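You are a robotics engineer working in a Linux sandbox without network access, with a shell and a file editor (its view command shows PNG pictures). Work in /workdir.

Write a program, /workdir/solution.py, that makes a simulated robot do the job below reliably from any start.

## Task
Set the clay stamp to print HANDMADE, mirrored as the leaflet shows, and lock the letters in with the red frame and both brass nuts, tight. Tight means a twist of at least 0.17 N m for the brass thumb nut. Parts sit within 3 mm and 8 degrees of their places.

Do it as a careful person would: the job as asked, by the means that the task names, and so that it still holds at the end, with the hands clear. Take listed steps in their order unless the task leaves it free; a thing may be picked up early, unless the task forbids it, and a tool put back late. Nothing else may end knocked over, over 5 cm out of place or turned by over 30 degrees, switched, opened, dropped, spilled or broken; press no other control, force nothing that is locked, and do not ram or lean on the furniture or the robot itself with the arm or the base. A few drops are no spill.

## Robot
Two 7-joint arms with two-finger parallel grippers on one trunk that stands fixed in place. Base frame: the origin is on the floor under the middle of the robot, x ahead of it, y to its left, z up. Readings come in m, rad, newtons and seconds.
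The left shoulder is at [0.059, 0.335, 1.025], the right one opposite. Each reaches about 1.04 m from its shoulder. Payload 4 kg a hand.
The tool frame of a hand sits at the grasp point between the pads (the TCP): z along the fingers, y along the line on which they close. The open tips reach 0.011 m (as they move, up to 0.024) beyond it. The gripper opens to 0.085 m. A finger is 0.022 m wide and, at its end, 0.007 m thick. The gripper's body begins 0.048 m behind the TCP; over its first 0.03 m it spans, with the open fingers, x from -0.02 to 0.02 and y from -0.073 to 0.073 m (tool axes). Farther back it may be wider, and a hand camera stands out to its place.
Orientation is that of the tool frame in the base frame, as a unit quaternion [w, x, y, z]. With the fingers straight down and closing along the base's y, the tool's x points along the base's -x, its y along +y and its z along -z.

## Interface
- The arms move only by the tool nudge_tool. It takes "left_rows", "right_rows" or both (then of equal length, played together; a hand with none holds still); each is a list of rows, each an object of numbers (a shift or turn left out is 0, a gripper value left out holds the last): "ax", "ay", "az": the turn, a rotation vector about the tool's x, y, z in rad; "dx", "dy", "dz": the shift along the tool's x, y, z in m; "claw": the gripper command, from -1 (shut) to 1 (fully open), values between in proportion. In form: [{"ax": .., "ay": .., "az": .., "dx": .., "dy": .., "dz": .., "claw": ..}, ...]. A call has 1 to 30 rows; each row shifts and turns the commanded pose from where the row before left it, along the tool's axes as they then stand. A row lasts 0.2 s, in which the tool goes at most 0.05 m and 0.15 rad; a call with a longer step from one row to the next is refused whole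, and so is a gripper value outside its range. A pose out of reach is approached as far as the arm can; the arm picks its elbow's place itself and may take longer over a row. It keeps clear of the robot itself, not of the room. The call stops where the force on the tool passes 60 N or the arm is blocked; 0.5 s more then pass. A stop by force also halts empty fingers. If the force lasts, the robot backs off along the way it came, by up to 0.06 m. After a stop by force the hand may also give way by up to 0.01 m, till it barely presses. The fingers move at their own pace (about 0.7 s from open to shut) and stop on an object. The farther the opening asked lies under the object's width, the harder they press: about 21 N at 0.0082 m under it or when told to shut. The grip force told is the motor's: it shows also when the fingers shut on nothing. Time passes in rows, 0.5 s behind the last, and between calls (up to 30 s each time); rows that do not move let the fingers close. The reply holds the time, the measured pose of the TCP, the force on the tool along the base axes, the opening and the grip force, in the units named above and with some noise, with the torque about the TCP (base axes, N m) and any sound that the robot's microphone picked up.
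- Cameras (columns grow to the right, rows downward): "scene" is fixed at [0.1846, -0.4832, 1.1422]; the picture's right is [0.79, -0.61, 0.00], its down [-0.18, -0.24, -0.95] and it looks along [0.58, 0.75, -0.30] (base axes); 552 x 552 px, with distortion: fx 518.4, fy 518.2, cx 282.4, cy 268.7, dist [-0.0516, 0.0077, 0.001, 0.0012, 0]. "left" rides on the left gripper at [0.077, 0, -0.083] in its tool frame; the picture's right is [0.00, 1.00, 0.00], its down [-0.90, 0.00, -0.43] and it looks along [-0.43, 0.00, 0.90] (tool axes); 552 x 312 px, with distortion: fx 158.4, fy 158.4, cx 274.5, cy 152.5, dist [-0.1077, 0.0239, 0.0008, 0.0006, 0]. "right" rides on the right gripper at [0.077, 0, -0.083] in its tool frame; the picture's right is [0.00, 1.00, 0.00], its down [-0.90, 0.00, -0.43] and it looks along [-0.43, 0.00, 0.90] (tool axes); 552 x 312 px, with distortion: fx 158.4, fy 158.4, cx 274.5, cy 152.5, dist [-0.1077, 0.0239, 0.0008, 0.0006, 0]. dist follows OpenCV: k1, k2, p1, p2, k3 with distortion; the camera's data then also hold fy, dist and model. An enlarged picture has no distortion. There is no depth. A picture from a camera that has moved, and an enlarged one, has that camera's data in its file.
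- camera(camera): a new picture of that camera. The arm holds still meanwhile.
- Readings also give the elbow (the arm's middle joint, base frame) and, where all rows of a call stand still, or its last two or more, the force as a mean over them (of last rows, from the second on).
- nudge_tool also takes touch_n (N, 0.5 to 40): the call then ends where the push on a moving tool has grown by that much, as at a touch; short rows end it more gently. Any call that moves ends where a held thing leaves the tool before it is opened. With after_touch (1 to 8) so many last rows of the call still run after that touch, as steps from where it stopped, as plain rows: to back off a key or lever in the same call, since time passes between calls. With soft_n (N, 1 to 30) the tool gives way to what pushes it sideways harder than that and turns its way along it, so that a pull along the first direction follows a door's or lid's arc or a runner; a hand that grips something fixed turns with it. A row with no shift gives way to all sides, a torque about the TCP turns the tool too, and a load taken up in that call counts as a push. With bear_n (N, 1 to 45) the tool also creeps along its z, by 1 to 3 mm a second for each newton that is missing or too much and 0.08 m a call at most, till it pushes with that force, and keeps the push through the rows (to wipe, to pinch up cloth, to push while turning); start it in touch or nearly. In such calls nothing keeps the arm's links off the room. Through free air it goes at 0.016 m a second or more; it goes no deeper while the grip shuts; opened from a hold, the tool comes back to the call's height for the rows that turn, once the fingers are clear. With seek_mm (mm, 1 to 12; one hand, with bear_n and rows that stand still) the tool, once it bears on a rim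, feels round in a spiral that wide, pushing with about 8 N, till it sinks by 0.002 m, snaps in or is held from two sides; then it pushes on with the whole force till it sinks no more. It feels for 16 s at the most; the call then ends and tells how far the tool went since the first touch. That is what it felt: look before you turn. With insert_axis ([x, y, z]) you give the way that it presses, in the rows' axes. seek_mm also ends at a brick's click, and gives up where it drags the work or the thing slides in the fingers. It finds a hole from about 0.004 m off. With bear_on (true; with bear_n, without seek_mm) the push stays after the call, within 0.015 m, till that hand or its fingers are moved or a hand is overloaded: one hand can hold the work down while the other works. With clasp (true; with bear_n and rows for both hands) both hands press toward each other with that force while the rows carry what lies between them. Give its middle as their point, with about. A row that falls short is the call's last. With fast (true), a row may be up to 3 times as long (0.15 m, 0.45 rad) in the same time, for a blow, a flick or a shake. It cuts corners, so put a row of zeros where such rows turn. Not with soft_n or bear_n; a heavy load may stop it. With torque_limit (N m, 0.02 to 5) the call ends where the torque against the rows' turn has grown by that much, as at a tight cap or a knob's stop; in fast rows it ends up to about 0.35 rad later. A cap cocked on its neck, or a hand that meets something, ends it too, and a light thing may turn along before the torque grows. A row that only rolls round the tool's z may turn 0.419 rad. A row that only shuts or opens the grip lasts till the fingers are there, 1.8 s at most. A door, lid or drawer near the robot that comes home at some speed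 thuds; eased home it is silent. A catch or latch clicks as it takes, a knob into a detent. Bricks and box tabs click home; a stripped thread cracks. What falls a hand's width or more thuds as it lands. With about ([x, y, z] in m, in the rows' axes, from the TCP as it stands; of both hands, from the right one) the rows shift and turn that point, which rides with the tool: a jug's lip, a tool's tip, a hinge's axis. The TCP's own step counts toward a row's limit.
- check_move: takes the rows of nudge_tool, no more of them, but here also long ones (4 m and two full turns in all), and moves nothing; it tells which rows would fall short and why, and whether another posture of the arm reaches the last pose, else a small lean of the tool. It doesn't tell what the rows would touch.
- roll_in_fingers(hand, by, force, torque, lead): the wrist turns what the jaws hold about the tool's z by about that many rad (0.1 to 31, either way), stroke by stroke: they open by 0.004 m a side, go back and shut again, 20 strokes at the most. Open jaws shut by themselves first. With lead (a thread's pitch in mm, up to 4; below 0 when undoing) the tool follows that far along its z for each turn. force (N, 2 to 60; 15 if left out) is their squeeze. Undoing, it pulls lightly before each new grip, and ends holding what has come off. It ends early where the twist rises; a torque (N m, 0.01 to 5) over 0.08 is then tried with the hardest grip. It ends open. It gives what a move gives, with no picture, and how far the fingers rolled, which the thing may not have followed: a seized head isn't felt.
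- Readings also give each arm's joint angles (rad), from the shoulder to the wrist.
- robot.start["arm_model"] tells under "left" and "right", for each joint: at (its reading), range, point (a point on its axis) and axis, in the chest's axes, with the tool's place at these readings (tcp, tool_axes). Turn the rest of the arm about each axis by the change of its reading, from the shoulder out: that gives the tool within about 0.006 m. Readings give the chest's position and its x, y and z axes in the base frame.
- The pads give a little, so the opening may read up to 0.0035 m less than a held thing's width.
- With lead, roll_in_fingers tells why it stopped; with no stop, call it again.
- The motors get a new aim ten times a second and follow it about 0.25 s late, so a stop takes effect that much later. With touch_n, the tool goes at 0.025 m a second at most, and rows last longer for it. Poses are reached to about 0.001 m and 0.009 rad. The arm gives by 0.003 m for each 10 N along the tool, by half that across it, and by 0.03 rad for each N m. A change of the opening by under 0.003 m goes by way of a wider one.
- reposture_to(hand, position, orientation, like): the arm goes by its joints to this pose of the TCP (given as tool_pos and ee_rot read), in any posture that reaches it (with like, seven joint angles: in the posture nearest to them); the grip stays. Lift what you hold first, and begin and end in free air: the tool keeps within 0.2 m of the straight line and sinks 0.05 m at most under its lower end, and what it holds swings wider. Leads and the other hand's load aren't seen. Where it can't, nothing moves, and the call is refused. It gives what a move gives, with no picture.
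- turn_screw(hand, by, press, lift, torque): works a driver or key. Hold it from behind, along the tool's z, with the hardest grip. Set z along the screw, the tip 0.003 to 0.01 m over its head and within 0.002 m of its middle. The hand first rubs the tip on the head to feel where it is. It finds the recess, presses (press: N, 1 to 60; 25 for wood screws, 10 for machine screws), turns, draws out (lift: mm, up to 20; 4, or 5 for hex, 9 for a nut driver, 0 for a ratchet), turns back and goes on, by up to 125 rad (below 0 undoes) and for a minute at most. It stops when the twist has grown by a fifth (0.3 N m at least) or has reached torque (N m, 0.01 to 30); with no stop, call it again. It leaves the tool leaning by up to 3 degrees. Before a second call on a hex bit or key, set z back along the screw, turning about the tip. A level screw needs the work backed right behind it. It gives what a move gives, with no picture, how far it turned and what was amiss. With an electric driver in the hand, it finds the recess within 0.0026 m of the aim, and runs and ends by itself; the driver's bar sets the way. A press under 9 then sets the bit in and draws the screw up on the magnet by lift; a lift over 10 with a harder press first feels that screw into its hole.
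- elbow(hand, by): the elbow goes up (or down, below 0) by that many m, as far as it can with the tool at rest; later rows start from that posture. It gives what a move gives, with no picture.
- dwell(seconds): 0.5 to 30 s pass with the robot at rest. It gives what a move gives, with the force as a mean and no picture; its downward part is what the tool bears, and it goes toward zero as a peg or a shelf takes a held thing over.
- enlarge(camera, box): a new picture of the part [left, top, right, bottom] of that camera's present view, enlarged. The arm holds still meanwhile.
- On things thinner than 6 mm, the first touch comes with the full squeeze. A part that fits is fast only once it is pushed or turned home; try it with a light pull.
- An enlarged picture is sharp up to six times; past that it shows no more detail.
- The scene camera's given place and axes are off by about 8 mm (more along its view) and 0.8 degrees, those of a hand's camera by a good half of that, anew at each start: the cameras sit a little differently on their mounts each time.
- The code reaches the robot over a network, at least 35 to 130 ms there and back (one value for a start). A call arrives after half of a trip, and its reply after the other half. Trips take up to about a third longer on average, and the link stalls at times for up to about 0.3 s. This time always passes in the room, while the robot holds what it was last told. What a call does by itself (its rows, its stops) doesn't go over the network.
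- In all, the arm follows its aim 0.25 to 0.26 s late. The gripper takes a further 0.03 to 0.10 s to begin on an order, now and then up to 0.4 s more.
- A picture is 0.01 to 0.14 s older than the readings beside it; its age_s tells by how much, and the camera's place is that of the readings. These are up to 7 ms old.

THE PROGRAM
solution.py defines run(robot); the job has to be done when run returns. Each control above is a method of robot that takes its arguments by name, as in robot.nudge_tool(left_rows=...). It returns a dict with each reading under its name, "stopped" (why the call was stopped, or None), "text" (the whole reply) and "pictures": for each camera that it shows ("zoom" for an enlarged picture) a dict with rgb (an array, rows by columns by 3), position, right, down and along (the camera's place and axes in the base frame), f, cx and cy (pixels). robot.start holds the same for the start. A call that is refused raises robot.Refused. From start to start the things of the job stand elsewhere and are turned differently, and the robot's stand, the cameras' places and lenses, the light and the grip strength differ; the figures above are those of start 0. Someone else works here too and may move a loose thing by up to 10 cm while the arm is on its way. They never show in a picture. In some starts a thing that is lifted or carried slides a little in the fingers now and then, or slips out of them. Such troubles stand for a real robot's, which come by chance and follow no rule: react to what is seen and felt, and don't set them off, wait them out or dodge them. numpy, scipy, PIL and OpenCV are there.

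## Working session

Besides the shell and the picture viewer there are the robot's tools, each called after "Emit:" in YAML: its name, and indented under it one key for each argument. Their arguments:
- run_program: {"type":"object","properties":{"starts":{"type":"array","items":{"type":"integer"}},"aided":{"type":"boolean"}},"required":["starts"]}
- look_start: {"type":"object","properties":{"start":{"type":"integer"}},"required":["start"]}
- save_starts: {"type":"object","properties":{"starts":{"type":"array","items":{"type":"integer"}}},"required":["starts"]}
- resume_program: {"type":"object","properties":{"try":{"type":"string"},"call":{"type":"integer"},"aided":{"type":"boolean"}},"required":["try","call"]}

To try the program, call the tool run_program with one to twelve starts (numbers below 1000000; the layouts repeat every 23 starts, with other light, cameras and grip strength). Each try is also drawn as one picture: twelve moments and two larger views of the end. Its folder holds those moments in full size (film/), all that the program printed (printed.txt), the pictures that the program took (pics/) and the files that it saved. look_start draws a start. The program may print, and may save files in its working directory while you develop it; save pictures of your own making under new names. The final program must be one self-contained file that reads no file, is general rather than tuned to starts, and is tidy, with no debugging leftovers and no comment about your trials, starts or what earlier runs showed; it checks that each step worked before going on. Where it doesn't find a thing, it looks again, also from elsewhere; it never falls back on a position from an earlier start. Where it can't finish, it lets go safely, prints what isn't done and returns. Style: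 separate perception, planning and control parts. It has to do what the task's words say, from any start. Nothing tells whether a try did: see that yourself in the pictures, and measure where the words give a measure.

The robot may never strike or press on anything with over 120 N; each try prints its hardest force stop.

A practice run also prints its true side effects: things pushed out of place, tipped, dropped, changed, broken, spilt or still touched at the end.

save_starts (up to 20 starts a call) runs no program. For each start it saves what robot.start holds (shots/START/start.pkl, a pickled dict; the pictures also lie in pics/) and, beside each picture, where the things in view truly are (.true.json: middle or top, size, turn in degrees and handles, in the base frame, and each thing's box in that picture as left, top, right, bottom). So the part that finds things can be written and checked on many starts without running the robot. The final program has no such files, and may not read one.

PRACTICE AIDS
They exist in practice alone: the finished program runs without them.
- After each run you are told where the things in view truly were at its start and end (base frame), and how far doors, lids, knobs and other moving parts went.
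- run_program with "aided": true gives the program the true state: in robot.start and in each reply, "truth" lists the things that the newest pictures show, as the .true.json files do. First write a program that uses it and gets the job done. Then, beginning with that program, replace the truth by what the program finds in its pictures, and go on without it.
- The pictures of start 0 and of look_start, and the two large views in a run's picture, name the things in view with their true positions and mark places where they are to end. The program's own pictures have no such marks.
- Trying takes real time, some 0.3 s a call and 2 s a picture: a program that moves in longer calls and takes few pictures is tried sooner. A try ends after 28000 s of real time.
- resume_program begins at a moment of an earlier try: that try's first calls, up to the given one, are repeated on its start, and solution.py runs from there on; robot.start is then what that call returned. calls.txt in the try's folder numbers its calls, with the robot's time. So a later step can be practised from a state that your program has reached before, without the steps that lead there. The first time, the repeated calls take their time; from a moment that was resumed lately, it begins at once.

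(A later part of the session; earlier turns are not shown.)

```bash
cd /workdir && wc -l src/*.py && cat src/a_head.py && cat src/c_planning.py
```

```text
  153 src/a_head.py
  508 src/b_perception.py
  286 src/c_planning.py
  216 src/d_control.py
  377 src/e_looking.py
  399 src/f_job.py
 1939 total
"""Set the clay stamp to print HANDMADE and lock the letters in with the frame and both nuts.

The left arm does the work, guided by its hand camera. Lengths are in m, angles in rad and
poses are 4 x 4 matrices in the base frame.
"""
from collections import namedtuple
from functools import lru_cache
from itertools import chain, product

import cv2
import numpy as np
from scipy import ndimage
from scipy.optimize import least_squares
from scipy.spatial.transform import Rotation

MM = 0.001
DEG = np.pi / 180
UP = np.array([0.0, 0.0, 1.0])

WORD = "HANDMADE"

# The parts. Each has its origin in the middle of its underside.
# A block's y runs to the top of its letter; the x of holder, frame and tray is their long side.
TABLE_HEIGHT = 0.74
BLOCK_WIDTH, BODY_DEPTH, FOOT_DEPTH = 16 * MM, 20 * MM, 28 * MM
BLOCK_HEIGHT, FOOT_HEIGHT, GLYPH_RELIEF = 30.5 * MM, 5 * MM, 2.4 * MM
GLYPH_SIZE, STROKE_RADIUS = np.array([10.47, 14.0]) * MM, 1.4 * MM
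HOLDER_SIZE = np.array([256, 46, 13]) * MM
POCKET_SIZE, POCKET_PITCH = np.array([17.4, 29.4, 5]) * MM, 19 * MM
STUD_OFFSET, STUD_RADIUS, STUD_TOP = 112 * MM, 3 * MM, 29.5 * MM
FRAME_SIZE, WINDOW_SIZE = np.array([256, 42, 5]) * MM, np.array([152.4, 21.8]) * MM
FRAME_HOLE_RADIUS, REST_HEIGHT = 3.85 * MM, 14 * MM
NUT_RADIUS, NUT_HEIGHT, THREAD_PITCH = 12.5 * MM, 12 * MM, 1 * MM
COLLAR_RADIUS, COLLAR_HEIGHT = 7.7 * MM, 4 * MM
NUT_LEAD_IN, TIGHT = 4.5 * MM, 0.17
TRAY_SIZE, TRAY_FLOOR, RIM_WIDTH = np.array([290, 145, 11]) * MM, 4.7 * MM, 6 * MM

# Centre lines of the letters' strokes in a unit square, as they print.
FONT = {
    "H": [[(0, 0), (0, 1)], [(1, 0), (1, 1)], [(0, .5), (1, .5)]],
    "A": [[(0, 0), (.5, 1), (1, 0)], [(.16, .3), (.84, .3)]],
    "N": [[(0, 0), (0, 1), (1, 0), (1, 1)]],
    "D": [[(0, 0), (0, 1), (.6, 1), (1, .75), (1, .25), (.6, 0), (0, 0)]],
    "M": [[(0, 0), (0, 1), (.5, .35), (1, 1), (1, 0)]],
    "E": [[(1, 1), (0, 1), (0, 0), (1, 0)], [(0, .5), (.8, .5)]],
    "K": [[(0, 0), (0, 1)], [(0, .4), (1, 1)], [(.3, .58), (1, 0)]],
    "T": [[(0, 1), (1, 1)], [(.5, 1), (.5, 0)]],
}
SAME_UPSIDE_DOWN = "HN"

# The robot. The "tip" is the point between the ends of the nearly shut fingers.
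TIP_BEYOND_TCP = 24 * MM
WRIST_BEHIND_TIP = 333.5 * MM
SHOULDER_ON_CHEST = np.array([0.059, 0.335, 0.0])
WRIST_REACH = 0.727
AZIMUTH_RANGE = (-172 * DEG, 135 * DEG)
ELBOW_LIMIT, ELBOW_SWING = 0.44, 0.12
FINGER_HALF_WIDTH = 11 * MM
FULL_OPENING = 85 * MM
CAMERA_TILT = 25.5 * DEG
HOME_PLACE, HOME_JOINTS = (0.40, 0.28, 1.05), (0.14, 0.08, 0.0, 1.68, 0.0, 1.38, 1.43)
PARKING_PLACE = (0.28, -0.20, 1.15)
TRAVEL_HEIGHT = 66 * MM

# Views for calibrating the camera: place along the tray, azimuth and lean in degrees, distance.
CALIBRATION_VIEWS = [(-0.07, 0, 25.5, 0.165), (0.07, 0, 25.5, 0.165), (-0.04, 70, 10, 0.16), (0.0, 0, 45, 0.18),
                     (0.03, -30, 0, 0.15), (0.04, -75, 40, 0.18), (0.06, -90, 25.5, 0.155), (-0.06, -90, 25.5, 0.155),
                     (0.0, -165, 0, 0.15), (0.0, -90, 25.5, 0.26)]


class Trouble(Exception):
    """A step did not work out."""


# ---------------------------------------------------------------- geometry

def turn(x=0.0, y=0.0, z=0.0):
    return Rotation.from_rotvec([x, y, z]).as_matrix()


def rotation_vector(matrix):
    return Rotation.from_matrix(matrix).as_rotvec()


def pose(position=(0, 0, 0), rotation=np.eye(3)):
    result = np.eye(4)
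    result[:3, :3], result[:3, 3] = rotation, position
    return result


def level_pose(position, yaw):
    return pose(position, turn(z=yaw))


def raised(p, height):
    return pose(height * UP) @ p


def at_height(p, height):
    return raised(p, height - p[2, 3])


def small_motion(twist):
    return pose(twist[:3], turn(*twist[3:]))


def place_of(p):
    return p[:3, 3].copy()


def yaw_of(p):
    return np.arctan2(p[1, 0], p[0, 0])


def tilt_of(p):
    return np.arccos(np.clip(p[2, 2], -1, 1))


def apply(p, points):
    return np.asarray(points) @ p[:3, :3].T + p[:3, 3]


def inverse(p):
    return np.linalg.inv(p)


def unit(vectors):
    return vectors / np.linalg.norm(vectors, axis=-1, keepdims=True)


def wrap(angle, period=2 * np.pi):
    return (angle + period / 2) % period - period / 2


def flat_distance(a, b):
    return float(np.hypot(a[0] - b[0], a[1] - b[1]))


class Posture(namedtuple("Posture", "azimuth lean roll", defaults=(0.0, 0.0))):
    """How the hand is held: the camera's side points to the azimuth, the fingers lean toward
    that side about the closing line, and roll tips the closing line out of the level."""

    def rotation(self):
        return turn(z=self.azimuth) @ turn(x=self.roll) @ turn(y=-self.lean) @ np.diag([1.0, -1.0, -1.0])

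    @staticmethod
    def of(tip, near=sum(AZIMUTH_RANGE) / 2):
        azimuth = near + wrap(np.arctan2(tip[1, 1], tip[0, 1]) + np.pi / 2 - near)
        ahead, aside, up = turn(z=-azimuth) @ tip[:3, 2]
        return Posture(azimuth, np.arctan2(ahead, np.hypot(aside, up)), np.arctan2(aside, -up))

    def at(self, position):
        return pose(position, self.rotation())


# ---------------------------------------------------------------- planning

class Scene:
    """What is known of the things on the table."""

    def __init__(self):
        self.table = TABLE_HEIGHT
        self.tray = self.holder = self.frame = None
        self.blocks, self.nuts = [], []
        self.block_count = len(WORD)
        self.filled, self.nuts_on = 0, set()
        self.frame_on = False

    def floor_at(self, point):
        framed = HOLDER_SIZE[2] + self.frame_on * FRAME_SIZE[2]
        for part, size, height in ((self.tray, TRAY_SIZE, TRAY_FLOOR), (self.holder, HOLDER_SIZE, framed)):
            if part is not None and (np.abs(apply(inverse(part), point)[:2]) < size[:2] / 2).all():
                return self.table + height
        return self.table

    def pocket(self, index):
        return self.holder @ pocket_pose(index)

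    def set_blocks(self):
        return [self.pocket(index) for index in range(self.filled)]

    def lacks_blocks(self):
        """Whether fewer blocks are known to stand upright than before, or than the word needs."""
        letters = [block.letter for block in self.blocks] + list(WORD[:self.filled])
        self.block_count = max(self.block_count, len(letters))
        return len(letters) < self.block_count or any(letters.count(letter) < WORD.count(letter) for letter in WORD)

    def strays(self):
        """The loose blocks on the holder or close beside it."""
        near = HOLDER_SIZE[:2] / 2 + 0.02
        return [b for b in self.blocks if (np.abs(place_of(inverse(self.holder) @ b.pose)[:2]) < near).all()]

    def frame_seat(self):
        return self.holder @ pose([0, 0, HOLDER_SIZE[2]])

    def nut_seat(self, side):
        return self.frame @ pose([side * STUD_OFFSET, 0, FRAME_SIZE[2]])

    def note_block(self, block):
        self.forget_block(block)
        self.blocks.append(block)

    def forget_block(self, block):
        self.blocks = [b for b in self.blocks if flat_distance(place_of(b.pose), place_of(block.pose)) > 12 * MM]

    def obstacles(self, apart_from=None):
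        """Things as (pose of the underside, size), leaving out the one at the given pose."""
        things = []
        for p in [block.pose for block in self.blocks] + self.set_blocks():
            things += [(p, [BLOCK_WIDTH, BODY_DEPTH, BLOCK_HEIGHT]), (p, [BLOCK_WIDTH, FOOT_DEPTH, FOOT_HEIGHT])]
        things += [(nut, [2 * NUT_RADIUS, 2 * NUT_RADIUS, NUT_HEIGHT]) for nut in self.nuts]
        if self.frame is not None:
            things.append((self.frame, FRAME_SIZE))
        if self.holder is not None:
            things.append((self.holder, HOLDER_SIZE))
            things += [(self.holder @ pose([side * STUD_OFFSET, 0, 0]), [2 * STUD_RADIUS] * 2 + [STUD_TOP])
                       for side in (-1, 1)]
        if self.tray is not None:
            things.append((self.tray, [*TRAY_SIZE[:2], TRAY_FLOOR]))
            for side in (-1, 1):
                things.append((self.tray @ pose([side * (TRAY_SIZE[0] - RIM_WIDTH) / 2, 0, 0]), [RIM_WIDTH, *TRAY_SIZE[1:]]))
                things.append((self.tray @ pose([0, side * (TRAY_SIZE[1] - RIM_WIDTH) / 2, 0]), [TRAY_SIZE[0], RIM_WIDTH, TRAY_SIZE[2]]))
        if apart_from is not None:
            things = [(p, size) for p, size in things if flat_distance(place_of(p), place_of(apart_from)) > 4 * MM]
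        return [(p, np.array(size)) for p, size in things]


@lru_cache(None)
def gripper_points(opening):
    """Points on the fingers and the gripper's body, in the tip's frame."""
    points = []
    for back, thickness, half_width in np.array([(0, 7.5, 11), (4, 7.5, 11), (8, 8, 11), (14, 12, 11), (20, 14, 11),
                                                 (27, 14, 11), (34, 26, 14), (42, 32, 19), (52, 42, 20), (72, 58, 20)]) * MM:
        for out in np.linspace(0, thickness, int(thickness / (4 * MM)) + 2):
            for x in np.linspace(-half_width, half_width, 7):
                points += [(x, side * (opening / 2 + out), -back) for side in (-1, 1)]
    return np.array(points)


def clearance(points, obstacles):
    """How far the points, coming down from above, stay from the obstacles."""
    least = np.inf
    for p, size in obstacles:
        local = apply(inverse(p), points)
        outside = np.c_[np.abs(local[:, :2]) - size[:2] / 2, local[:, 2] - size[2]]
        least = min(least, (np.linalg.norm(np.maximum(outside, 0), axis=1) + np.minimum(outside.max(1), 0)).min())
    return least


def slab_points(p, size, spacing=5 * MM):
    x, y = (np.linspace(-s / 2, s / 2, int(s / spacing) + 2) for s in size[:2])
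    return apply(p, np.stack(np.broadcast_arrays(x[None], y[:, None], 0.0), -1).reshape(-1, 3))


Grasp = namedtuple("Grasp", "tip opening width")
Strokes = namedtuple("Strokes", "lean start end")


class Planner:
    """Chooses grasps and postures that the arm reaches and that clear the things about."""

    LEANS = np.array([25.5, 20, 30, 15, 35, 10, 40, 5, 0]) * DEG
    LEAST_LEAN, MOST_LEAN = -35 * DEG, 55 * DEG

    def __init__(self, scene, shoulder):
        self.scene, self.shoulder = scene, shoulder

    def reaches(self, tip, rise=0.035):
        wrists = [apply(tip, [0, 0, -WRIST_BEHIND_TIP]) + height * UP for height in (0, rise)]
        within = all(np.linalg.norm(wrist - self.shoulder) < WRIST_REACH for wrist in wrists)
        return within and AZIMUTH_RANGE[0] <= Posture.of(tip).azimuth <= AZIMUTH_RANGE[1]

    def room(self, grasp, target):
        return clearance(apply(grasp.tip, gripper_points(grasp.opening)), self.scene.obstacles(target))

    @staticmethod
    def block_grasp(block, quarter, lean, play):
        """Above the foot, and set back so that the pads miss the neighbour in the holder."""
        width = BLOCK_WIDTH if quarter % 2 else BODY_DEPTH
        back = FINGER_HALF_WIDTH * np.cos(lean) - 8.7 * MM
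        height = FOOT_HEIGHT + 3 * MM + FINGER_HALF_WIDTH * np.sin(lean)
        turned = block @ level_pose([0, 0, 0], quarter * np.pi / 2)
        return Grasp(turned @ Posture(0, lean).at([-back, 0, height]), width + 2 * play, width)

    def grasp_for_pocket(self, block, index):
        """A grasp with which the block can go straight into its pocket, if there is one."""
        goal = self.scene.pocket(index)
        for play in (6 * MM, 3 * MM):
            for lean in self.LEANS:
                grasp = self.block_grasp(block, 0, lean, play)
                if self.reaches(grasp.tip) and self.reaches(goal @ inverse(block) @ grasp.tip) \
                        and self.room(grasp, block) > 2 * MM:
                    return grasp
        return None

    def grasp_to_move(self, block, goal):
        """The roomiest grasp with which the block can be stood down at the goal."""
        grasps = [self.block_grasp(block, quarter, lean, play)
                  for play in (6 * MM, 3 * MM) for lean in (10 * DEG, 0, 20 * DEG, 30 * DEG, 40 * DEG) for quarter in range(4)]
        grasps = [g for g in grasps if self.reaches(g.tip) and self.reaches(goal @ inverse(block) @ g.tip)]
        return max(grasps, key=lambda g: min(self.room(g, block), 3 * MM), default=None)

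    def free_spots(self, near):
        """Places on the tray, turned like the holder; those with the most room all round come first."""
        spots = slab_points(self.scene.tray @ pose([0, 0, TRAY_FLOOR]), TRAY_SIZE - 0.06, 0.012)
        others = [place_of(p) for p in [b.pose for b in self.scene.blocks] + self.scene.nuts]
        room = [min([flat_distance(spot, other) for other in others] + [0.05]) for spot in spots]
        order = np.argsort(0.02 * np.linalg.norm(spots - near, axis=1) - room)
        return [level_pose(spot, yaw_of(self.scene.holder)) for spot in spots[order]]

    def manages(self, grasp, part):
        """Whether a grasp is in reach and has room; a strong lean is only possible across the arm."""
        azimuth, lean, _ = Posture.of(grasp.tip)
        easy = -16 * DEG < lean < 36 * DEG or abs(np.sin(azimuth - self.bearing(place_of(grasp.tip)))) > 0.85
        return easy and self.reaches(grasp.tip, rise=0.05) and self.room(grasp, part) > MM

    def tip_on(self, solid, part, axes, final_lean, keep):
        """The tip's pose in a part's frame such that the pads clear the floor, now and at the final lean."""
        offsets = MM * np.array(sorted(np.ndindex(19, 7), key=lambda o: abs(o[0] - 9) - 2 * o[1])) - [9 * MM, -MM]
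        tips = solid.middle + offsets @ axes[:, [0, 2]].T
        pads = tips[:, None] + gripper_points(2 * NUT_RADIUS) @ axes.T
        final = pose(rotation=Posture(0, final_lean).rotation() @ axes.T)
        floor = np.clip(self.scene.floor_at(apply(part, solid.middle)), solid.lowest(part), solid.lowest(part) + 3 * MM)
        gaps = [apply(part, pads)[..., 2] - floor, apply(final, pads)[..., 2] - solid.lowest(final) + 1.5 * MM, pads[..., 2] - keep]
        gaps = np.minimum(np.min(gaps, axis=(0, 2)), 1.5 * MM)
        return pose(tips[gaps.argmax()], axes) if gaps.max() > MM else None

    def resting_place(self, solid, part, grasp, lean):
        """A pose on the tray in which a part can be put down with the hand at the lean.

        One that comes to lie on its side is laid so that it can be tipped up from there."""
        held = inverse(grasp.tip) @ part
        for spot in map(place_of, self.free_spots(place_of(part))[:90:3]):
            for azimuth in np.array([-90, 90, -65, -115, 65, 115, 0]) * DEG + self.bearing(spot):
                goal = pose(spot) @ solid.resting(Posture(azimuth, lean).rotation() @ held[:3, :3])
                tips = [goal @ inverse(held)]
                if abs(goal[2, 2]) < 0.5:
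                    tips.append(Posture(np.arctan2(-goal[1, 2], -goal[0, 2]), self.MOST_LEAN).at(spot + 0.012 * UP))
                if all(self.manages(grasp._replace(tip=tip), goal) for tip in tips):
                    return goal
        return None

    def tipping(self, solid, part):
        """A grasp on a fallen part and the pose to put it down in: upright if one turn of the hand
        can do that, else on its side or upside down."""
        options = []
        for spin, width, keep in solid.grips:
            ahead, across, up = (part[:3, :3] @ turn(z=spin))[2]
            tilt = np.arctan2(-ahead, up)
            for rest, lean in product(np.array([0, -90, 90, 180]) * DEG, np.linspace(self.LEAST_LEAN, self.MOST_LEAN, 10)):
                wanted = lean + wrap(tilt - rest)
                final = np.clip(wanted, self.LEAST_LEAN, self.MOST_LEAN)
                if abs(across) < 0.6 and abs(wanted - final) < 17 * DEG:
                    cost = 3 * (abs(rest) + abs(across) + abs(wanted - final)) + max(abs(lean - 10 * DEG), abs(final - 10 * DEG))
                    options.append((cost, turn(z=spin) @ Posture(0, lean + tilt).rotation(), final, width, keep))
        for _, axes, final, width, keep in sorted(options, key=lambda option: option[0]):
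            tip = self.tip_on(solid, part, axes, final, keep)
            for play in (5 * MM, 2.5 * MM) if tip is not None else ():
                grasp = Grasp(part @ tip, width + 2 * play, width)
                if self.manages(grasp, part) and (goal := self.resting_place(solid, part, grasp, final)) is not None:
                    return grasp, goal
        raise Trouble("there is no way to grip the fallen part")

    def frame_grasp(self, frame):
        """A level grasp across the frame's middle with which it can go onto the holder, if there is one."""
        under = min(frame[2, 3] - self.scene.floor_at(place_of(frame)) - MM, 2.5 * MM)
        for lean in np.arange(0, 26, 2.5) * DEG:
            for way in (frame, frame @ level_pose([0, 0, 0], np.pi)):
                height = FINGER_HALF_WIDTH * np.sin(lean) - under
                grasp = Grasp(way @ Posture(0, lean).at([0, 0, height]), FRAME_SIZE[1] + 10 * MM, FRAME_SIZE[1])
                placed = self.scene.frame_seat() @ inverse(way) @ grasp.tip
                if self.reaches(grasp.tip) and self.reaches(placed, rise=0.05) and self.room(grasp, frame) > 0.5 * MM:
                    return grasp, way
        return None, frame

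    def rail_grasp(self, frame, goal):
        """The least tilted grasp on one of the frame's rails with which it can be laid at the goal."""
        rail, middle = (FRAME_SIZE[1] - WINDOW_SIZE[1]) / 2, (FRAME_SIZE[1] + WINDOW_SIZE[1]) / 4
        for roll in np.arange(0, 46, 1.5) * DEG:
            for way in (frame, frame @ level_pose([0, 0, 0], np.pi)):
                for side in (1, -1):
                    tip = way @ Posture(0, 0, side * roll).at([0, -side * middle, FRAME_SIZE[2] / 2]) @ pose([0, 0, 3.5 * MM])
                    grasp = Grasp(tip, 20 * MM, rail * np.cos(roll) + FRAME_SIZE[2] * np.sin(roll))
                    if self.reaches(tip) and self.reaches(goal @ inverse(way) @ tip) and self.room(grasp, frame) > MM:
                        return grasp, way
        return None, frame

    def free_lane(self):
        """Where the frame can lie across the tray's rims, within easy reach."""
        tray = self.scene.tray
        taller = [(p, size) for p, size in self.scene.obstacles(self.scene.frame)
                  if p[2, 3] + size[2] > tray[2, 3] + TRAY_SIZE[2] + 0.5 * MM]
        lanes = [tray @ level_pose([along, -45 * MM, TRAY_SIZE[2]], np.pi / 2) for along in np.arange(-90, 91, 10) * MM]

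        def merit(lane):
            ends = clearance(slab_points(lane, FRAME_SIZE), taller)
            middle = clearance(slab_points(lane, [0.04, 0.09]), taller)
            return min(ends, 0.01) + min(middle, 0.02) + 0.01 * lane[1, 3]

        return max(lanes, key=merit)

    @staticmethod
    def nut_tip(nut, azimuth, lean):
        """The tip's pose with the pads on the nut's rim, their lower corners just above its underside."""
        height = 1.5 * MM + FINGER_HALF_WIDTH * np.sin(lean)
        return level_pose(place_of(nut), azimuth) @ Posture(0, lean).at([7 * MM * np.sin(lean), 0, height])

    def nut_grasp(self, nut, seat):
        """A grasp on a loose nut with which it can be set on its stud, if there is one."""
        away = self.bearing(place_of(nut))
        for lean in (25 * DEG, 35 * DEG, 45 * DEG):
            for aside in np.array([0, -20, 20, -40, 40, -60, 60, -90, 90]) * DEG:
                grasp = Grasp(self.nut_tip(nut, away + aside, lean), 2 * NUT_RADIUS + 14 * MM, 2 * NUT_RADIUS)
                placed = self.nut_tip(seat, self.bearing(place_of(seat)), lean)
                if self.reaches(grasp.tip) and self.reaches(placed) and self.room(grasp, nut) > 1.3 * MM:
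                    return grasp
        return None

    def strokes(self, seat):
        """The least lean with which a nut can be given a good turn, and the azimuths between which."""
        away, steps = self.bearing(place_of(seat)), np.arange(5, 200, 5) * DEG
        for lean in np.arange(0, 46, 5) * DEG:
            def room(way):
                reached = [self.reaches(self.nut_tip(seat, away + way * step, lean), rise=0.012) for step in steps]
                return steps[0] * (reached + [False]).index(False)
            if room(1) + room(-1) >= 105 * DEG:
                return Strokes(lean, away + room(1), away - room(-1))
        raise Trouble("the stud is out of reach")

    def bearing(self, point):
        return np.arctan2(*(point - self.shoulder)[1::-1])

    def viewpoint(self, point, height, camera, postures):
        """A tip pose that puts the camera straight above the point."""
        for posture in postures:
            tip = posture.at(point + height * UP - posture.rotation() @ place_of(camera))
            if self.reaches(tip, rise=0):
                return tip
        raise Trouble("the camera cannot get over the place")
```

```bash
cd /workdir && cat src/f_job.py && cat dev/t24.py
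```

```text
# ---------------------------------------------------------------- control: the job

def travel(hand, goal, safe_height, **options):
    """Goes to a pose without sweeping low over the table."""
    if flat_distance(hand.position, place_of(goal)) > 5 * MM:
        if hand.position[2] < safe_height - 3 * MM:
            hand.fly(at_height(hand.tip, safe_height), step=0.015)
        if goal[2, 3] < safe_height - 3 * MM:
            hand.fly(at_height(goal, safe_height), **options)
    hand.fly(goal, **options)


STOP_AT_TROUBLE = False  # DEV
Load = namedtuple("Load", "model freedom hold width origin")


class Job:
    ATTEMPTS, CARRY_STEP, NUT_PLAY = 5, 0.02, 5.5 * MM

    def __init__(self, robot):
        self.robot = robot
        self.hand = Hand(robot, "left")
        self.camera = Camera(robot, self.hand)
        self.scene = Scene()
        self.planner = Planner(self.scene, self.hand.shoulder)
        self.lookout = Lookout(self.hand, self.camera, self.scene, self.planner)
        self.load = None

    @property
    def safe_height(self):
        return self.scene.table + TRAVEL_HEIGHT

    def prepare(self, again):
        if not again:
            Hand(self.robot, "right").move(Posture(-np.pi).at(PARKING_PLACE))
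            self.hand.go_home()
        self.lookout.survey()
        print("mount", (1e3 * np.r_[place_of(self.camera.mount_error), rotation_vector(self.camera.mount_error[:3, :3])]).round(1), "table", round(self.scene.table, 4), "".join(b.letter for b in self.scene.blocks))  # DEV

    # -- picking up and putting down

    def grip(self, grasp):
        hand = self.hand
        before = grasp.tip @ pose([0, 0, -0.012]) if abs(Posture.of(grasp.tip).roll) > 3 * DEG else raised(grasp.tip, 0.012)
        travel(hand, at_height(before, self.safe_height), self.safe_height, opening=grasp.opening)
        if hand.move(before, step=5 * MM, touch_n=4) or hand.move(grasp.tip, step=4 * MM, touch_n=4):
            raise Trouble("the fingers met something on the way down")
        hand.settle(grasp.tip, 0.8 * MM, 0.7 * MM, tries=6)
        if abs(hand.shut() - grasp.width) > 3 * MM:
            hand.open(grasp.opening)
            raise Trouble("the fingers did not close on the part")

    def pick(self, grasp, model, target, freedom=UNTURNED):
        """Grips the thing at the target pose and measures how it sits in the fingers."""
        hand = self.hand
        self.grip(grasp)
        squared = wrap(Posture.of(hand.tip).azimuth - yaw_of(target), np.pi / 2)
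        guess = inverse(hand.tip) @ target @ level_pose([0, 0, 0], squared)
        guess[1, 3] = (inverse(grasp.tip) @ target)[1, 3]
        self.load = Load(model, freedom, guess, hand.opening, target)
        self.check_hold(4 * MM)

    def check_grip(self):
        if abs(self.hand.opening - self.load.width) > 3 * MM:
            raise Trouble("the part has slipped out")

    def check_hold(self, tolerance):
        """Makes sure that the load still sits about where it was gripped, and notes just where."""
        self.check_grip()
        load = self.load
        fit = self.lookout.measure_held(load.model, load.hold, load.freedom)
        print("  slide", (1e3 * place_of(inverse(load.hold) @ fit.pose)).round(2), round(1e3 * yaw_of(inverse(load.hold) @ fit.pose), 1), round(fit.agreement, 2), self.hand.opening)  # DEV
        if fit.agreement < 0.35 or np.linalg.norm(place_of(fit.pose) - place_of(load.hold)) > tolerance:
            raise Trouble("the part has slid in the fingers")
        if load.freedom is UNTURNED:
            fit.pose[1, 3] = load.hold[1, 3]
        self.load = load._replace(hold=fit.pose)

    def tip_for(self, goal):
        return goal @ inverse(self.load.hold)

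    def release(self, play=3.5 * MM):
        hand = self.hand
        hand.open(self.load.width + 2 * play)
        self.load = None
        hand.rise_to(self.safe_height)

    def carry(self, goal, **options):
        travel(self.hand, goal, self.safe_height, step=self.CARRY_STEP, **options)
        self.check_grip()

    def stand_down(self, goal, play=6 * MM):
        tip = self.tip_for(goal)
        self.carry(at_height(tip, self.safe_height))
        self.hand.lower(tip[2, 3] - 8 * MM, step=3 * MM)
        self.release(play)

    def tip_up(self, solid, part):
        """Takes a fallen part to a free spot on the tray, turning it toward upright; returns that spot."""
        grasp, goal = self.planner.tipping(solid, part)
        print("  tip_up", np.degrees(Posture.of(grasp.tip)).round(), grasp.opening, np.degrees(Posture.of(goal @ inverse(part) @ grasp.tip)).round(), place_of(goal), round(tilt_of(goal) / DEG))  # DEV
        self.grip(grasp)
        self.load = Load(None, None, inverse(grasp.tip) @ part, self.hand.opening, part)
        self.hand.rise_to(self.safe_height)
        self.stand_down(goal, (grasp.opening - grasp.width) / 2)
        return apply(goal, solid.middle)

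    def touch_down(self, rest):
        """Rests the load for a moment at a pose, to feel how far it has slid down in the fingers."""
        hand, tip = self.hand, self.tip_for(rest)
        self.carry(at_height(tip, self.safe_height))
        if hand.move(raised(tip, 10 * MM), step=5 * MM, touch_n=4):
            raise Trouble("the part met something on the way down")
        touched = hand.lower(tip[2, 3] - 5 * MM, step=1.5 * MM)
        self.check_grip()
        if not touched:
            return False
        print("  touch", round(1e3 * (hand.position[2] - tip[2, 3]), 1))  # DEV
        self.load = self.load._replace(hold=inverse(hand.tip) @ at_height(hand.tip @ self.load.hold, rest[2, 3]))
        return True

    def insert(self, mouth, depth, beside):
        """Sinks the load from the mouth of its seat by the depth; tells whether it went in."""
        hand = self.hand
        if not self.touch_down(mouth @ pose(beside)):
            return False
        hand.shift(6 * MM * UP, step=3 * MM)
        self.check_hold(3 * MM)
        level = self.tip_for(mouth)
        hand.move(raised(level, 6 * MM), step=5 * MM)
        hand.settle(raised(level, 6 * MM), 0.45 * MM, MM, tries=5)
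        seated = hand.feel_in(level[2, 3] - depth, 2 * MM)
        self.check_grip()
        return seated

    # -- the letters

    def set_aside(self, block):
        """Stands a block on a free spot of the tray, turned as it will be needed."""
        goal = self.planner.free_spots(place_of(block.pose))[0]
        grasp = self.planner.grasp_to_move(block.pose, goal)
        if not grasp:
            raise Trouble(f"there is no way to grip the letter {block.letter}")
        self.pick(grasp, glyph_model(block.letter), block.pose)
        self.scene.forget_block(block)
        self.stand_down(goal)
        self.scene.note_block(Block(block.letter, goal))

    def stand_up_blocks(self):
        near = (place_of(self.scene.tray) + place_of(self.scene.holder)) / 2
        for _ in range(6):
            fallen = self.lookout.find_fallen_block(near)
            if fallen is None:
                return
            near = self.tip_up(block_solid(), fallen)
            self.lookout.survey_tray()

    def clear_holder(self):
        """Takes stray blocks off the holder."""
        for block in self.scene.strays():
            if seen := self.lookout.inspect_block(block):
                self.set_aside(self.lookout.readable(seen))

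    def fetch_block(self, index):
        """Picks up the block for a pocket, first standing it elsewhere if it cannot be gripped as needed."""
        letter = WORD[index]
        for _ in range(3):
            block = self.lookout.find_block(letter)
            if grasp := self.planner.grasp_for_pocket(block.pose, index):
                self.pick(grasp, glyph_model(letter), block.pose)
                return self.scene.forget_block(block)
            self.set_aside(block)
        raise Trouble(f"there is no way to grip the letter {letter}")

    def look_at_pocket(self, index):
        hand, scene, lookout = self.hand, self.scene, self.lookout
        for _ in range(3):
            rim = raised(scene.pocket(index), POCKET_SIZE[2])
            tip = at_height(self.tip_for(rim), self.safe_height)
            eye = place_of(tip @ self.camera.mount)
            self.carry(pose([*(place_of(rim) - eye)[:2], 0]) @ tip, rest=2)
            view = self.camera.snap(place_of(rim), 0.034)
            if lookout.measure_pocket(view, index, [block_box(hand.tip @ self.load.hold)]):
                return
            scene.holder, = lookout.search("holder", place_of(scene.holder), lookout.sight_holder)
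        raise Trouble("the pocket could not be made out")

    def insert_block(self, index):
        for _ in range(3):
            self.look_at_pocket(index)
            if self.insert(raised(self.scene.pocket(index), POCKET_SIZE[2]), POCKET_SIZE[2], [-POCKET_PITCH / 2, 0, 0]):
                return self.release()
        raise Trouble("the block would not go into its pocket")

    def set_letter(self, index, again):
        if again:
            self.lookout.survey_blocks()
        if not (again and self.lookout.letter_sits(index)):
            self.stand_up_blocks()
            self.clear_holder()
            self.fetch_block(index)
            self.insert_block(index)
            if not self.lookout.letter_sits(index):
                raise Trouble("the block does not sit in its pocket")
        self.scene.forget_block(Block(WORD[index], self.scene.pocket(index)))
        self.scene.filled = index + 1

    # -- the frame

    def fetch_frame(self):
        """Picks up the frame, first bringing it nearer if it cannot be gripped level where it is."""
        scene, lookout, planner = self.scene, self.lookout, self.planner
        for _ in range(3):
            frame = lookout.find_frame()
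            if tilt_of(frame) < 1.5 * DEG:
                frame = level_pose(place_of(frame), yaw_of(frame))
            grasp, way = planner.frame_grasp(frame)
            if grasp:
                lookout.find_row()
                print("  grasp", np.degrees(Posture.of(grasp.tip)).round(1))  # DEV
                return self.pick(grasp, frame_model(), way, AT_ANY_HEIGHT)
            lane = planner.free_lane()
            grasp, way = planner.rail_grasp(frame, lane)
            if not grasp:
                break
            print("  rail", np.degrees(Posture.of(grasp.tip)).round(1), place_of(lane))  # DEV
            self.pick(grasp, frame_model(), way, AT_ANY_HEIGHT)
            self.stand_down(lane, 3.5 * MM)
            scene.frame = lane
        raise Trouble("there is no way to grip the frame")

    def lay_frame(self):
        hand, seat = self.hand, self.scene.frame_seat()
        letters_top = BLOCK_HEIGHT - POCKET_SIZE[2]
        self.carry(at_height(self.tip_for(seat), self.safe_height))
        if hand.move(raised(self.tip_for(seat), letters_top + 7 * MM), step=4 * MM, touch_n=3, rest=2):
            raise Trouble("the frame met something on the way down")
        self.check_hold(6 * MM)
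        seated = self.tip_for(seat)
        hand.move(raised(seated, letters_top + MM), step=4 * MM)
        ok = hand.settle(raised(seated, letters_top + MM), 0.3 * MM, MM, (0.01, 0.01, 0.002))
        print("  hover", ok, self.off(seat))  # DEV
        if not hand.feel_in(seated[2, 3], 7 * MM):
            raise Trouble("the frame would not go over the letters")
        self.release(5 * MM)

    def fit_frame(self, again):
        if not (again and self.lookout.frame_sits()):
            self.fetch_frame()
            self.lay_frame()
            if not self.lookout.frame_sits():
                raise Trouble("the frame does not lie on the holder")
        self.scene.frame_on = True

    # -- the nuts

    def fetch_nut(self, seat):
        """Picks up a loose nut, first setting it right on the tray if it has fallen badly."""
        near = place_of(seat)
        for _ in range(5):
            nut = self.lookout.find_nut(near)
            if tilt_of(nut) < DEG and (grasp := self.planner.nut_grasp(nut, seat)):
                return self.pick(grasp, nut_model(), level_pose(place_of(nut), Posture.of(grasp.tip).azimuth))
            near = self.tip_up(nut_solid(), nut)
            self.scene.nuts.append(pose(near))
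        raise Trouble("the nut could not be set upright")

    def start_nut(self, side):
        """Sets a loose nut on a stud and gives it a first turn."""
        hand, scene = self.hand, self.scene
        self.fetch_nut(scene.nut_seat(side))
        posture = Posture(self.planner.bearing(place_of(scene.nut_seat(side))), Posture.of(hand.tip).lean)
        for _ in range(3):
            self.lookout.find_stud(side, [posture], self.load.hold)
            top = level_pose([*scene.nut_seat(side)[:2, 3], scene.table + STUD_TOP], posture.azimuth)
            if self.insert(top, NUT_LEAD_IN, [0, 7.5 * MM, 0]):
                hand.swing(place_of(hand.tip @ self.load.hold), -30 * DEG, THREAD_PITCH)
                return self.release(self.NUT_PLAY)
        raise Trouble("the nut would not go onto its stud")

    def grip_nut(self, nut, strokes):
        """Takes a new grip on a nut, at the start of a stroke."""
        hand = self.hand
        hand.open(2 * (NUT_RADIUS + self.NUT_PLAY))
        hand.tuck_elbow()
        if hand.move(self.planner.nut_tip(nut, strokes.start, strokes.lean)) or abs(hand.shut() - 2 * NUT_RADIUS) > 3 * MM:
            raise Trouble("the fingers missed the nut")

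    def tighten(self, axis, sweep):
        """Turns a snug nut in small steps, reading the twist after each; tells whether it is tight.

        A weak grip slips before the twist is ample; then the nut is turned on for a good while."""
        twists, step = [], 3 * DEG
        while len(twists) * step < min(sweep, 120 * DEG):
            self.hand.swing(axis, -step, THREAD_PITCH, step / 2)
            twists.append(self.hand.twist(axis))
            firm = [i for i, twist in enumerate(twists) if twist > TIGHT + 0.01]
            if len(firm) >= 3 and (twists[-1] > 1.6 * TIGHT or (len(twists) - firm[0]) * step > 45 * DEG):
                print("  twists", np.round(twists, 2), self.hand.value("grip_force"))  # DEV
                return True
            if len(twists) * step > 35 * DEG and max(twists) < TIGHT / 2:
                break
        print("  twists NOT", np.round(twists, 2), self.hand.value("grip_force"))  # DEV
        return False

    def screw_down(self, nut, seat):
        """Turns a nut stroke by stroke until it is tight."""
        hand, strokes = self.hand, self.planner.strokes(seat)
        print("  strokes", np.degrees(strokes).round())  # DEV
        tip = self.planner.nut_tip(nut, strokes.start, strokes.lean)
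        travel(hand, at_height(tip, self.safe_height), self.safe_height, opening=2 * (NUT_RADIUS + self.NUT_PLAY))
        if hand.move(tip, step=5 * MM, touch_n=4):
            raise Trouble("the fingers met something on the way down")
        sweep, snug = strokes.start - strokes.end, 0
        for _ in range(int(8 * 2 * np.pi / sweep) + 3):
            self.grip_nut(nut, strokes)
            resisted = hand.swing(place_of(nut), -sweep, THREAD_PITCH, torque_limit=0.1)
            turned = strokes.start - Posture.of(hand.tip).azimuth
            nut = at_height(nut, max(nut[2, 3] - turned / (2 * np.pi) * THREAD_PITCH, seat[2, 3]))
            if resisted:
                print("  resisted", _, round(turned / DEG), round(1e3 * (nut[2, 3] - seat[2, 3]), 1))  # DEV
                self.grip_nut(nut, strokes)
                if self.tighten(place_of(nut), sweep):
                    hand.open(2 * (NUT_RADIUS + self.NUT_PLAY))
                    return hand.rise_to(self.safe_height)
                snug += 1
                if snug == 4:
                    break
        raise Trouble("the nut does not get tight")

    def fit_nut(self, side, again):
        scene, lookout = self.scene, self.lookout
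        nut = None
        if again:
            scene.nuts = []
            nut = lookout.nut_on_stud(side)
        if nut is None:
            self.start_nut(side)
            nut = lookout.nut_on_stud(side)
        if nut is None:
            raise Trouble("the nut is not on its stud")
        scene.nuts_on.add(side)
        self.screw_down(nut, scene.nut_seat(side))
        nut = lookout.nut_on_stud(side)
        if nut is None or nut[2, 3] - scene.nut_seat(side)[2, 3] > 1.5 * MM:
            raise Trouble("the nut is not down on the frame")

    def off(self, goal):  # DEV
        d = inverse(goal) @ self.hand.tip @ self.load.hold  # DEV
        return (1e3 * np.r_[place_of(d), rotation_vector(d[:3, :3])]).round(1)  # DEV

    # -- the whole job

    def let_go(self):
        """Gets the hand empty and clear, putting what it still holds back where it came from."""
        hand, load = self.hand, self.load
        if load and abs(hand.opening - load.width) < 3 * MM:
            hand.rise_to(self.safe_height)
            self.stand_down(load.origin, 3.5 * MM)
        self.load = None
        hand.open(hand.opening + 7 * MM)
        hand.rise_to(self.safe_height)

    def attempt(self, name, step, *arguments):
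        for earlier in range(self.ATTEMPTS):
            try:
                if earlier:
                    self.let_go()
                    self.hand.go_home()
                step(*arguments, again=earlier > 0)
                print(f"{name}: done at {self.hand.reading['time_s']:.0f} s")
                return True
            except Trouble as trouble:
                print(f"{name}: {trouble}")
                if STOP_AT_TROUBLE: raise  # DEV
        return False

    def steps(self):
        letters = [(f"letter {index + 1} ({letter})", self.set_letter, index) for index, letter in enumerate(WORD)]
        nuts = [("left nut", self.fit_nut, -1), ("right nut", self.fit_nut, 1)]
        return [("survey", self.prepare), *letters, ("frame", self.fit_frame), *nuts]

    def withdraw(self):
        try:
            self.let_go()
            self.hand.rise_to(self.safe_height + 0.12)
        except Trouble as trouble:
            print(f"withdrawing: {trouble}")


def run(robot):
    job = Job(robot)
    steps = job.steps()
    while steps and job.attempt(*steps[0]):
        steps.pop(0)
    job.withdraw()
    print("Not done: " + ", ".join(step[0] for step in steps) if steps else "The stamp is set and locked.")
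from off import *
import re
exec(open('/workdir/src/c_planning.py').read())
for s in (2,4,6,7,8,11,12,13):
    V=load2(f'runs/028_start{s}')
    d=pickle.loads(pickle.load(open(f'runs/028_start{s}/states.pkl','rb'))[-1][2])[0]
    sc=Scene(); sc.__dict__.update(d); sc.nuts=[]
    T={(t['name'],tuple(t['centre'])):t for v in V if v.s['tag']=='wide_view' and v.s['t']>V[-1].s['t']-60 for t in v.s['truth']}
    T=[v for v in V if v.s['tag']=='wide_view'][-2].s['truth']
    sc.blocks=[Block('A',tp(t,t['foot_top_z'][0])) for t in T if 'block' in t['name'] and t['tilt']<5]
    pl=Planner(sc,np.array([.059,.335,1.025]))
    I=[i for i,v in enumerate(V) if v.s['tag']=='_main'][::2]
    T=[re.match(r'  (\w+).*?(\[.*?\]) (\d+) (\[.*\])',l).groups() for l in open(f'runs/028_start{s}/log.txt') if l.startswith(('  letter','  brass'))]
    for i,(n,c,tilt,ft) in zip(I,T):
        if int(tilt)<5: continue
        c=np.array(eval(c)); solid=block_solid() if n=='letter' else nut_solid(); place=np.r_[c[:2],sc.floor_at(c)]
        p=(fit_solid(solid,V[i:i+2],place) if n=='letter' else fit_nut(V[i:i+2],place)).pose
        out=[]; t=time.process_time()
        for _ in range(4):
            if tilt_of(p)<18*DEG: break
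            try: g,goal=pl.tipping(solid,p)
            except Trouble: out.append('FAIL'); break
            out.append(f"{np.degrees(Posture.of(g.tip)).round().astype(int)}>{np.degrees(Posture.of(goal@inverse(p)@g.tip))[:2].round().astype(int)} {tilt_of(goal)/DEG:.0f}"); p=goal
        print(s,n,tilt,' | '.join(out),f'{time.process_time()-t:.0f}s')
```

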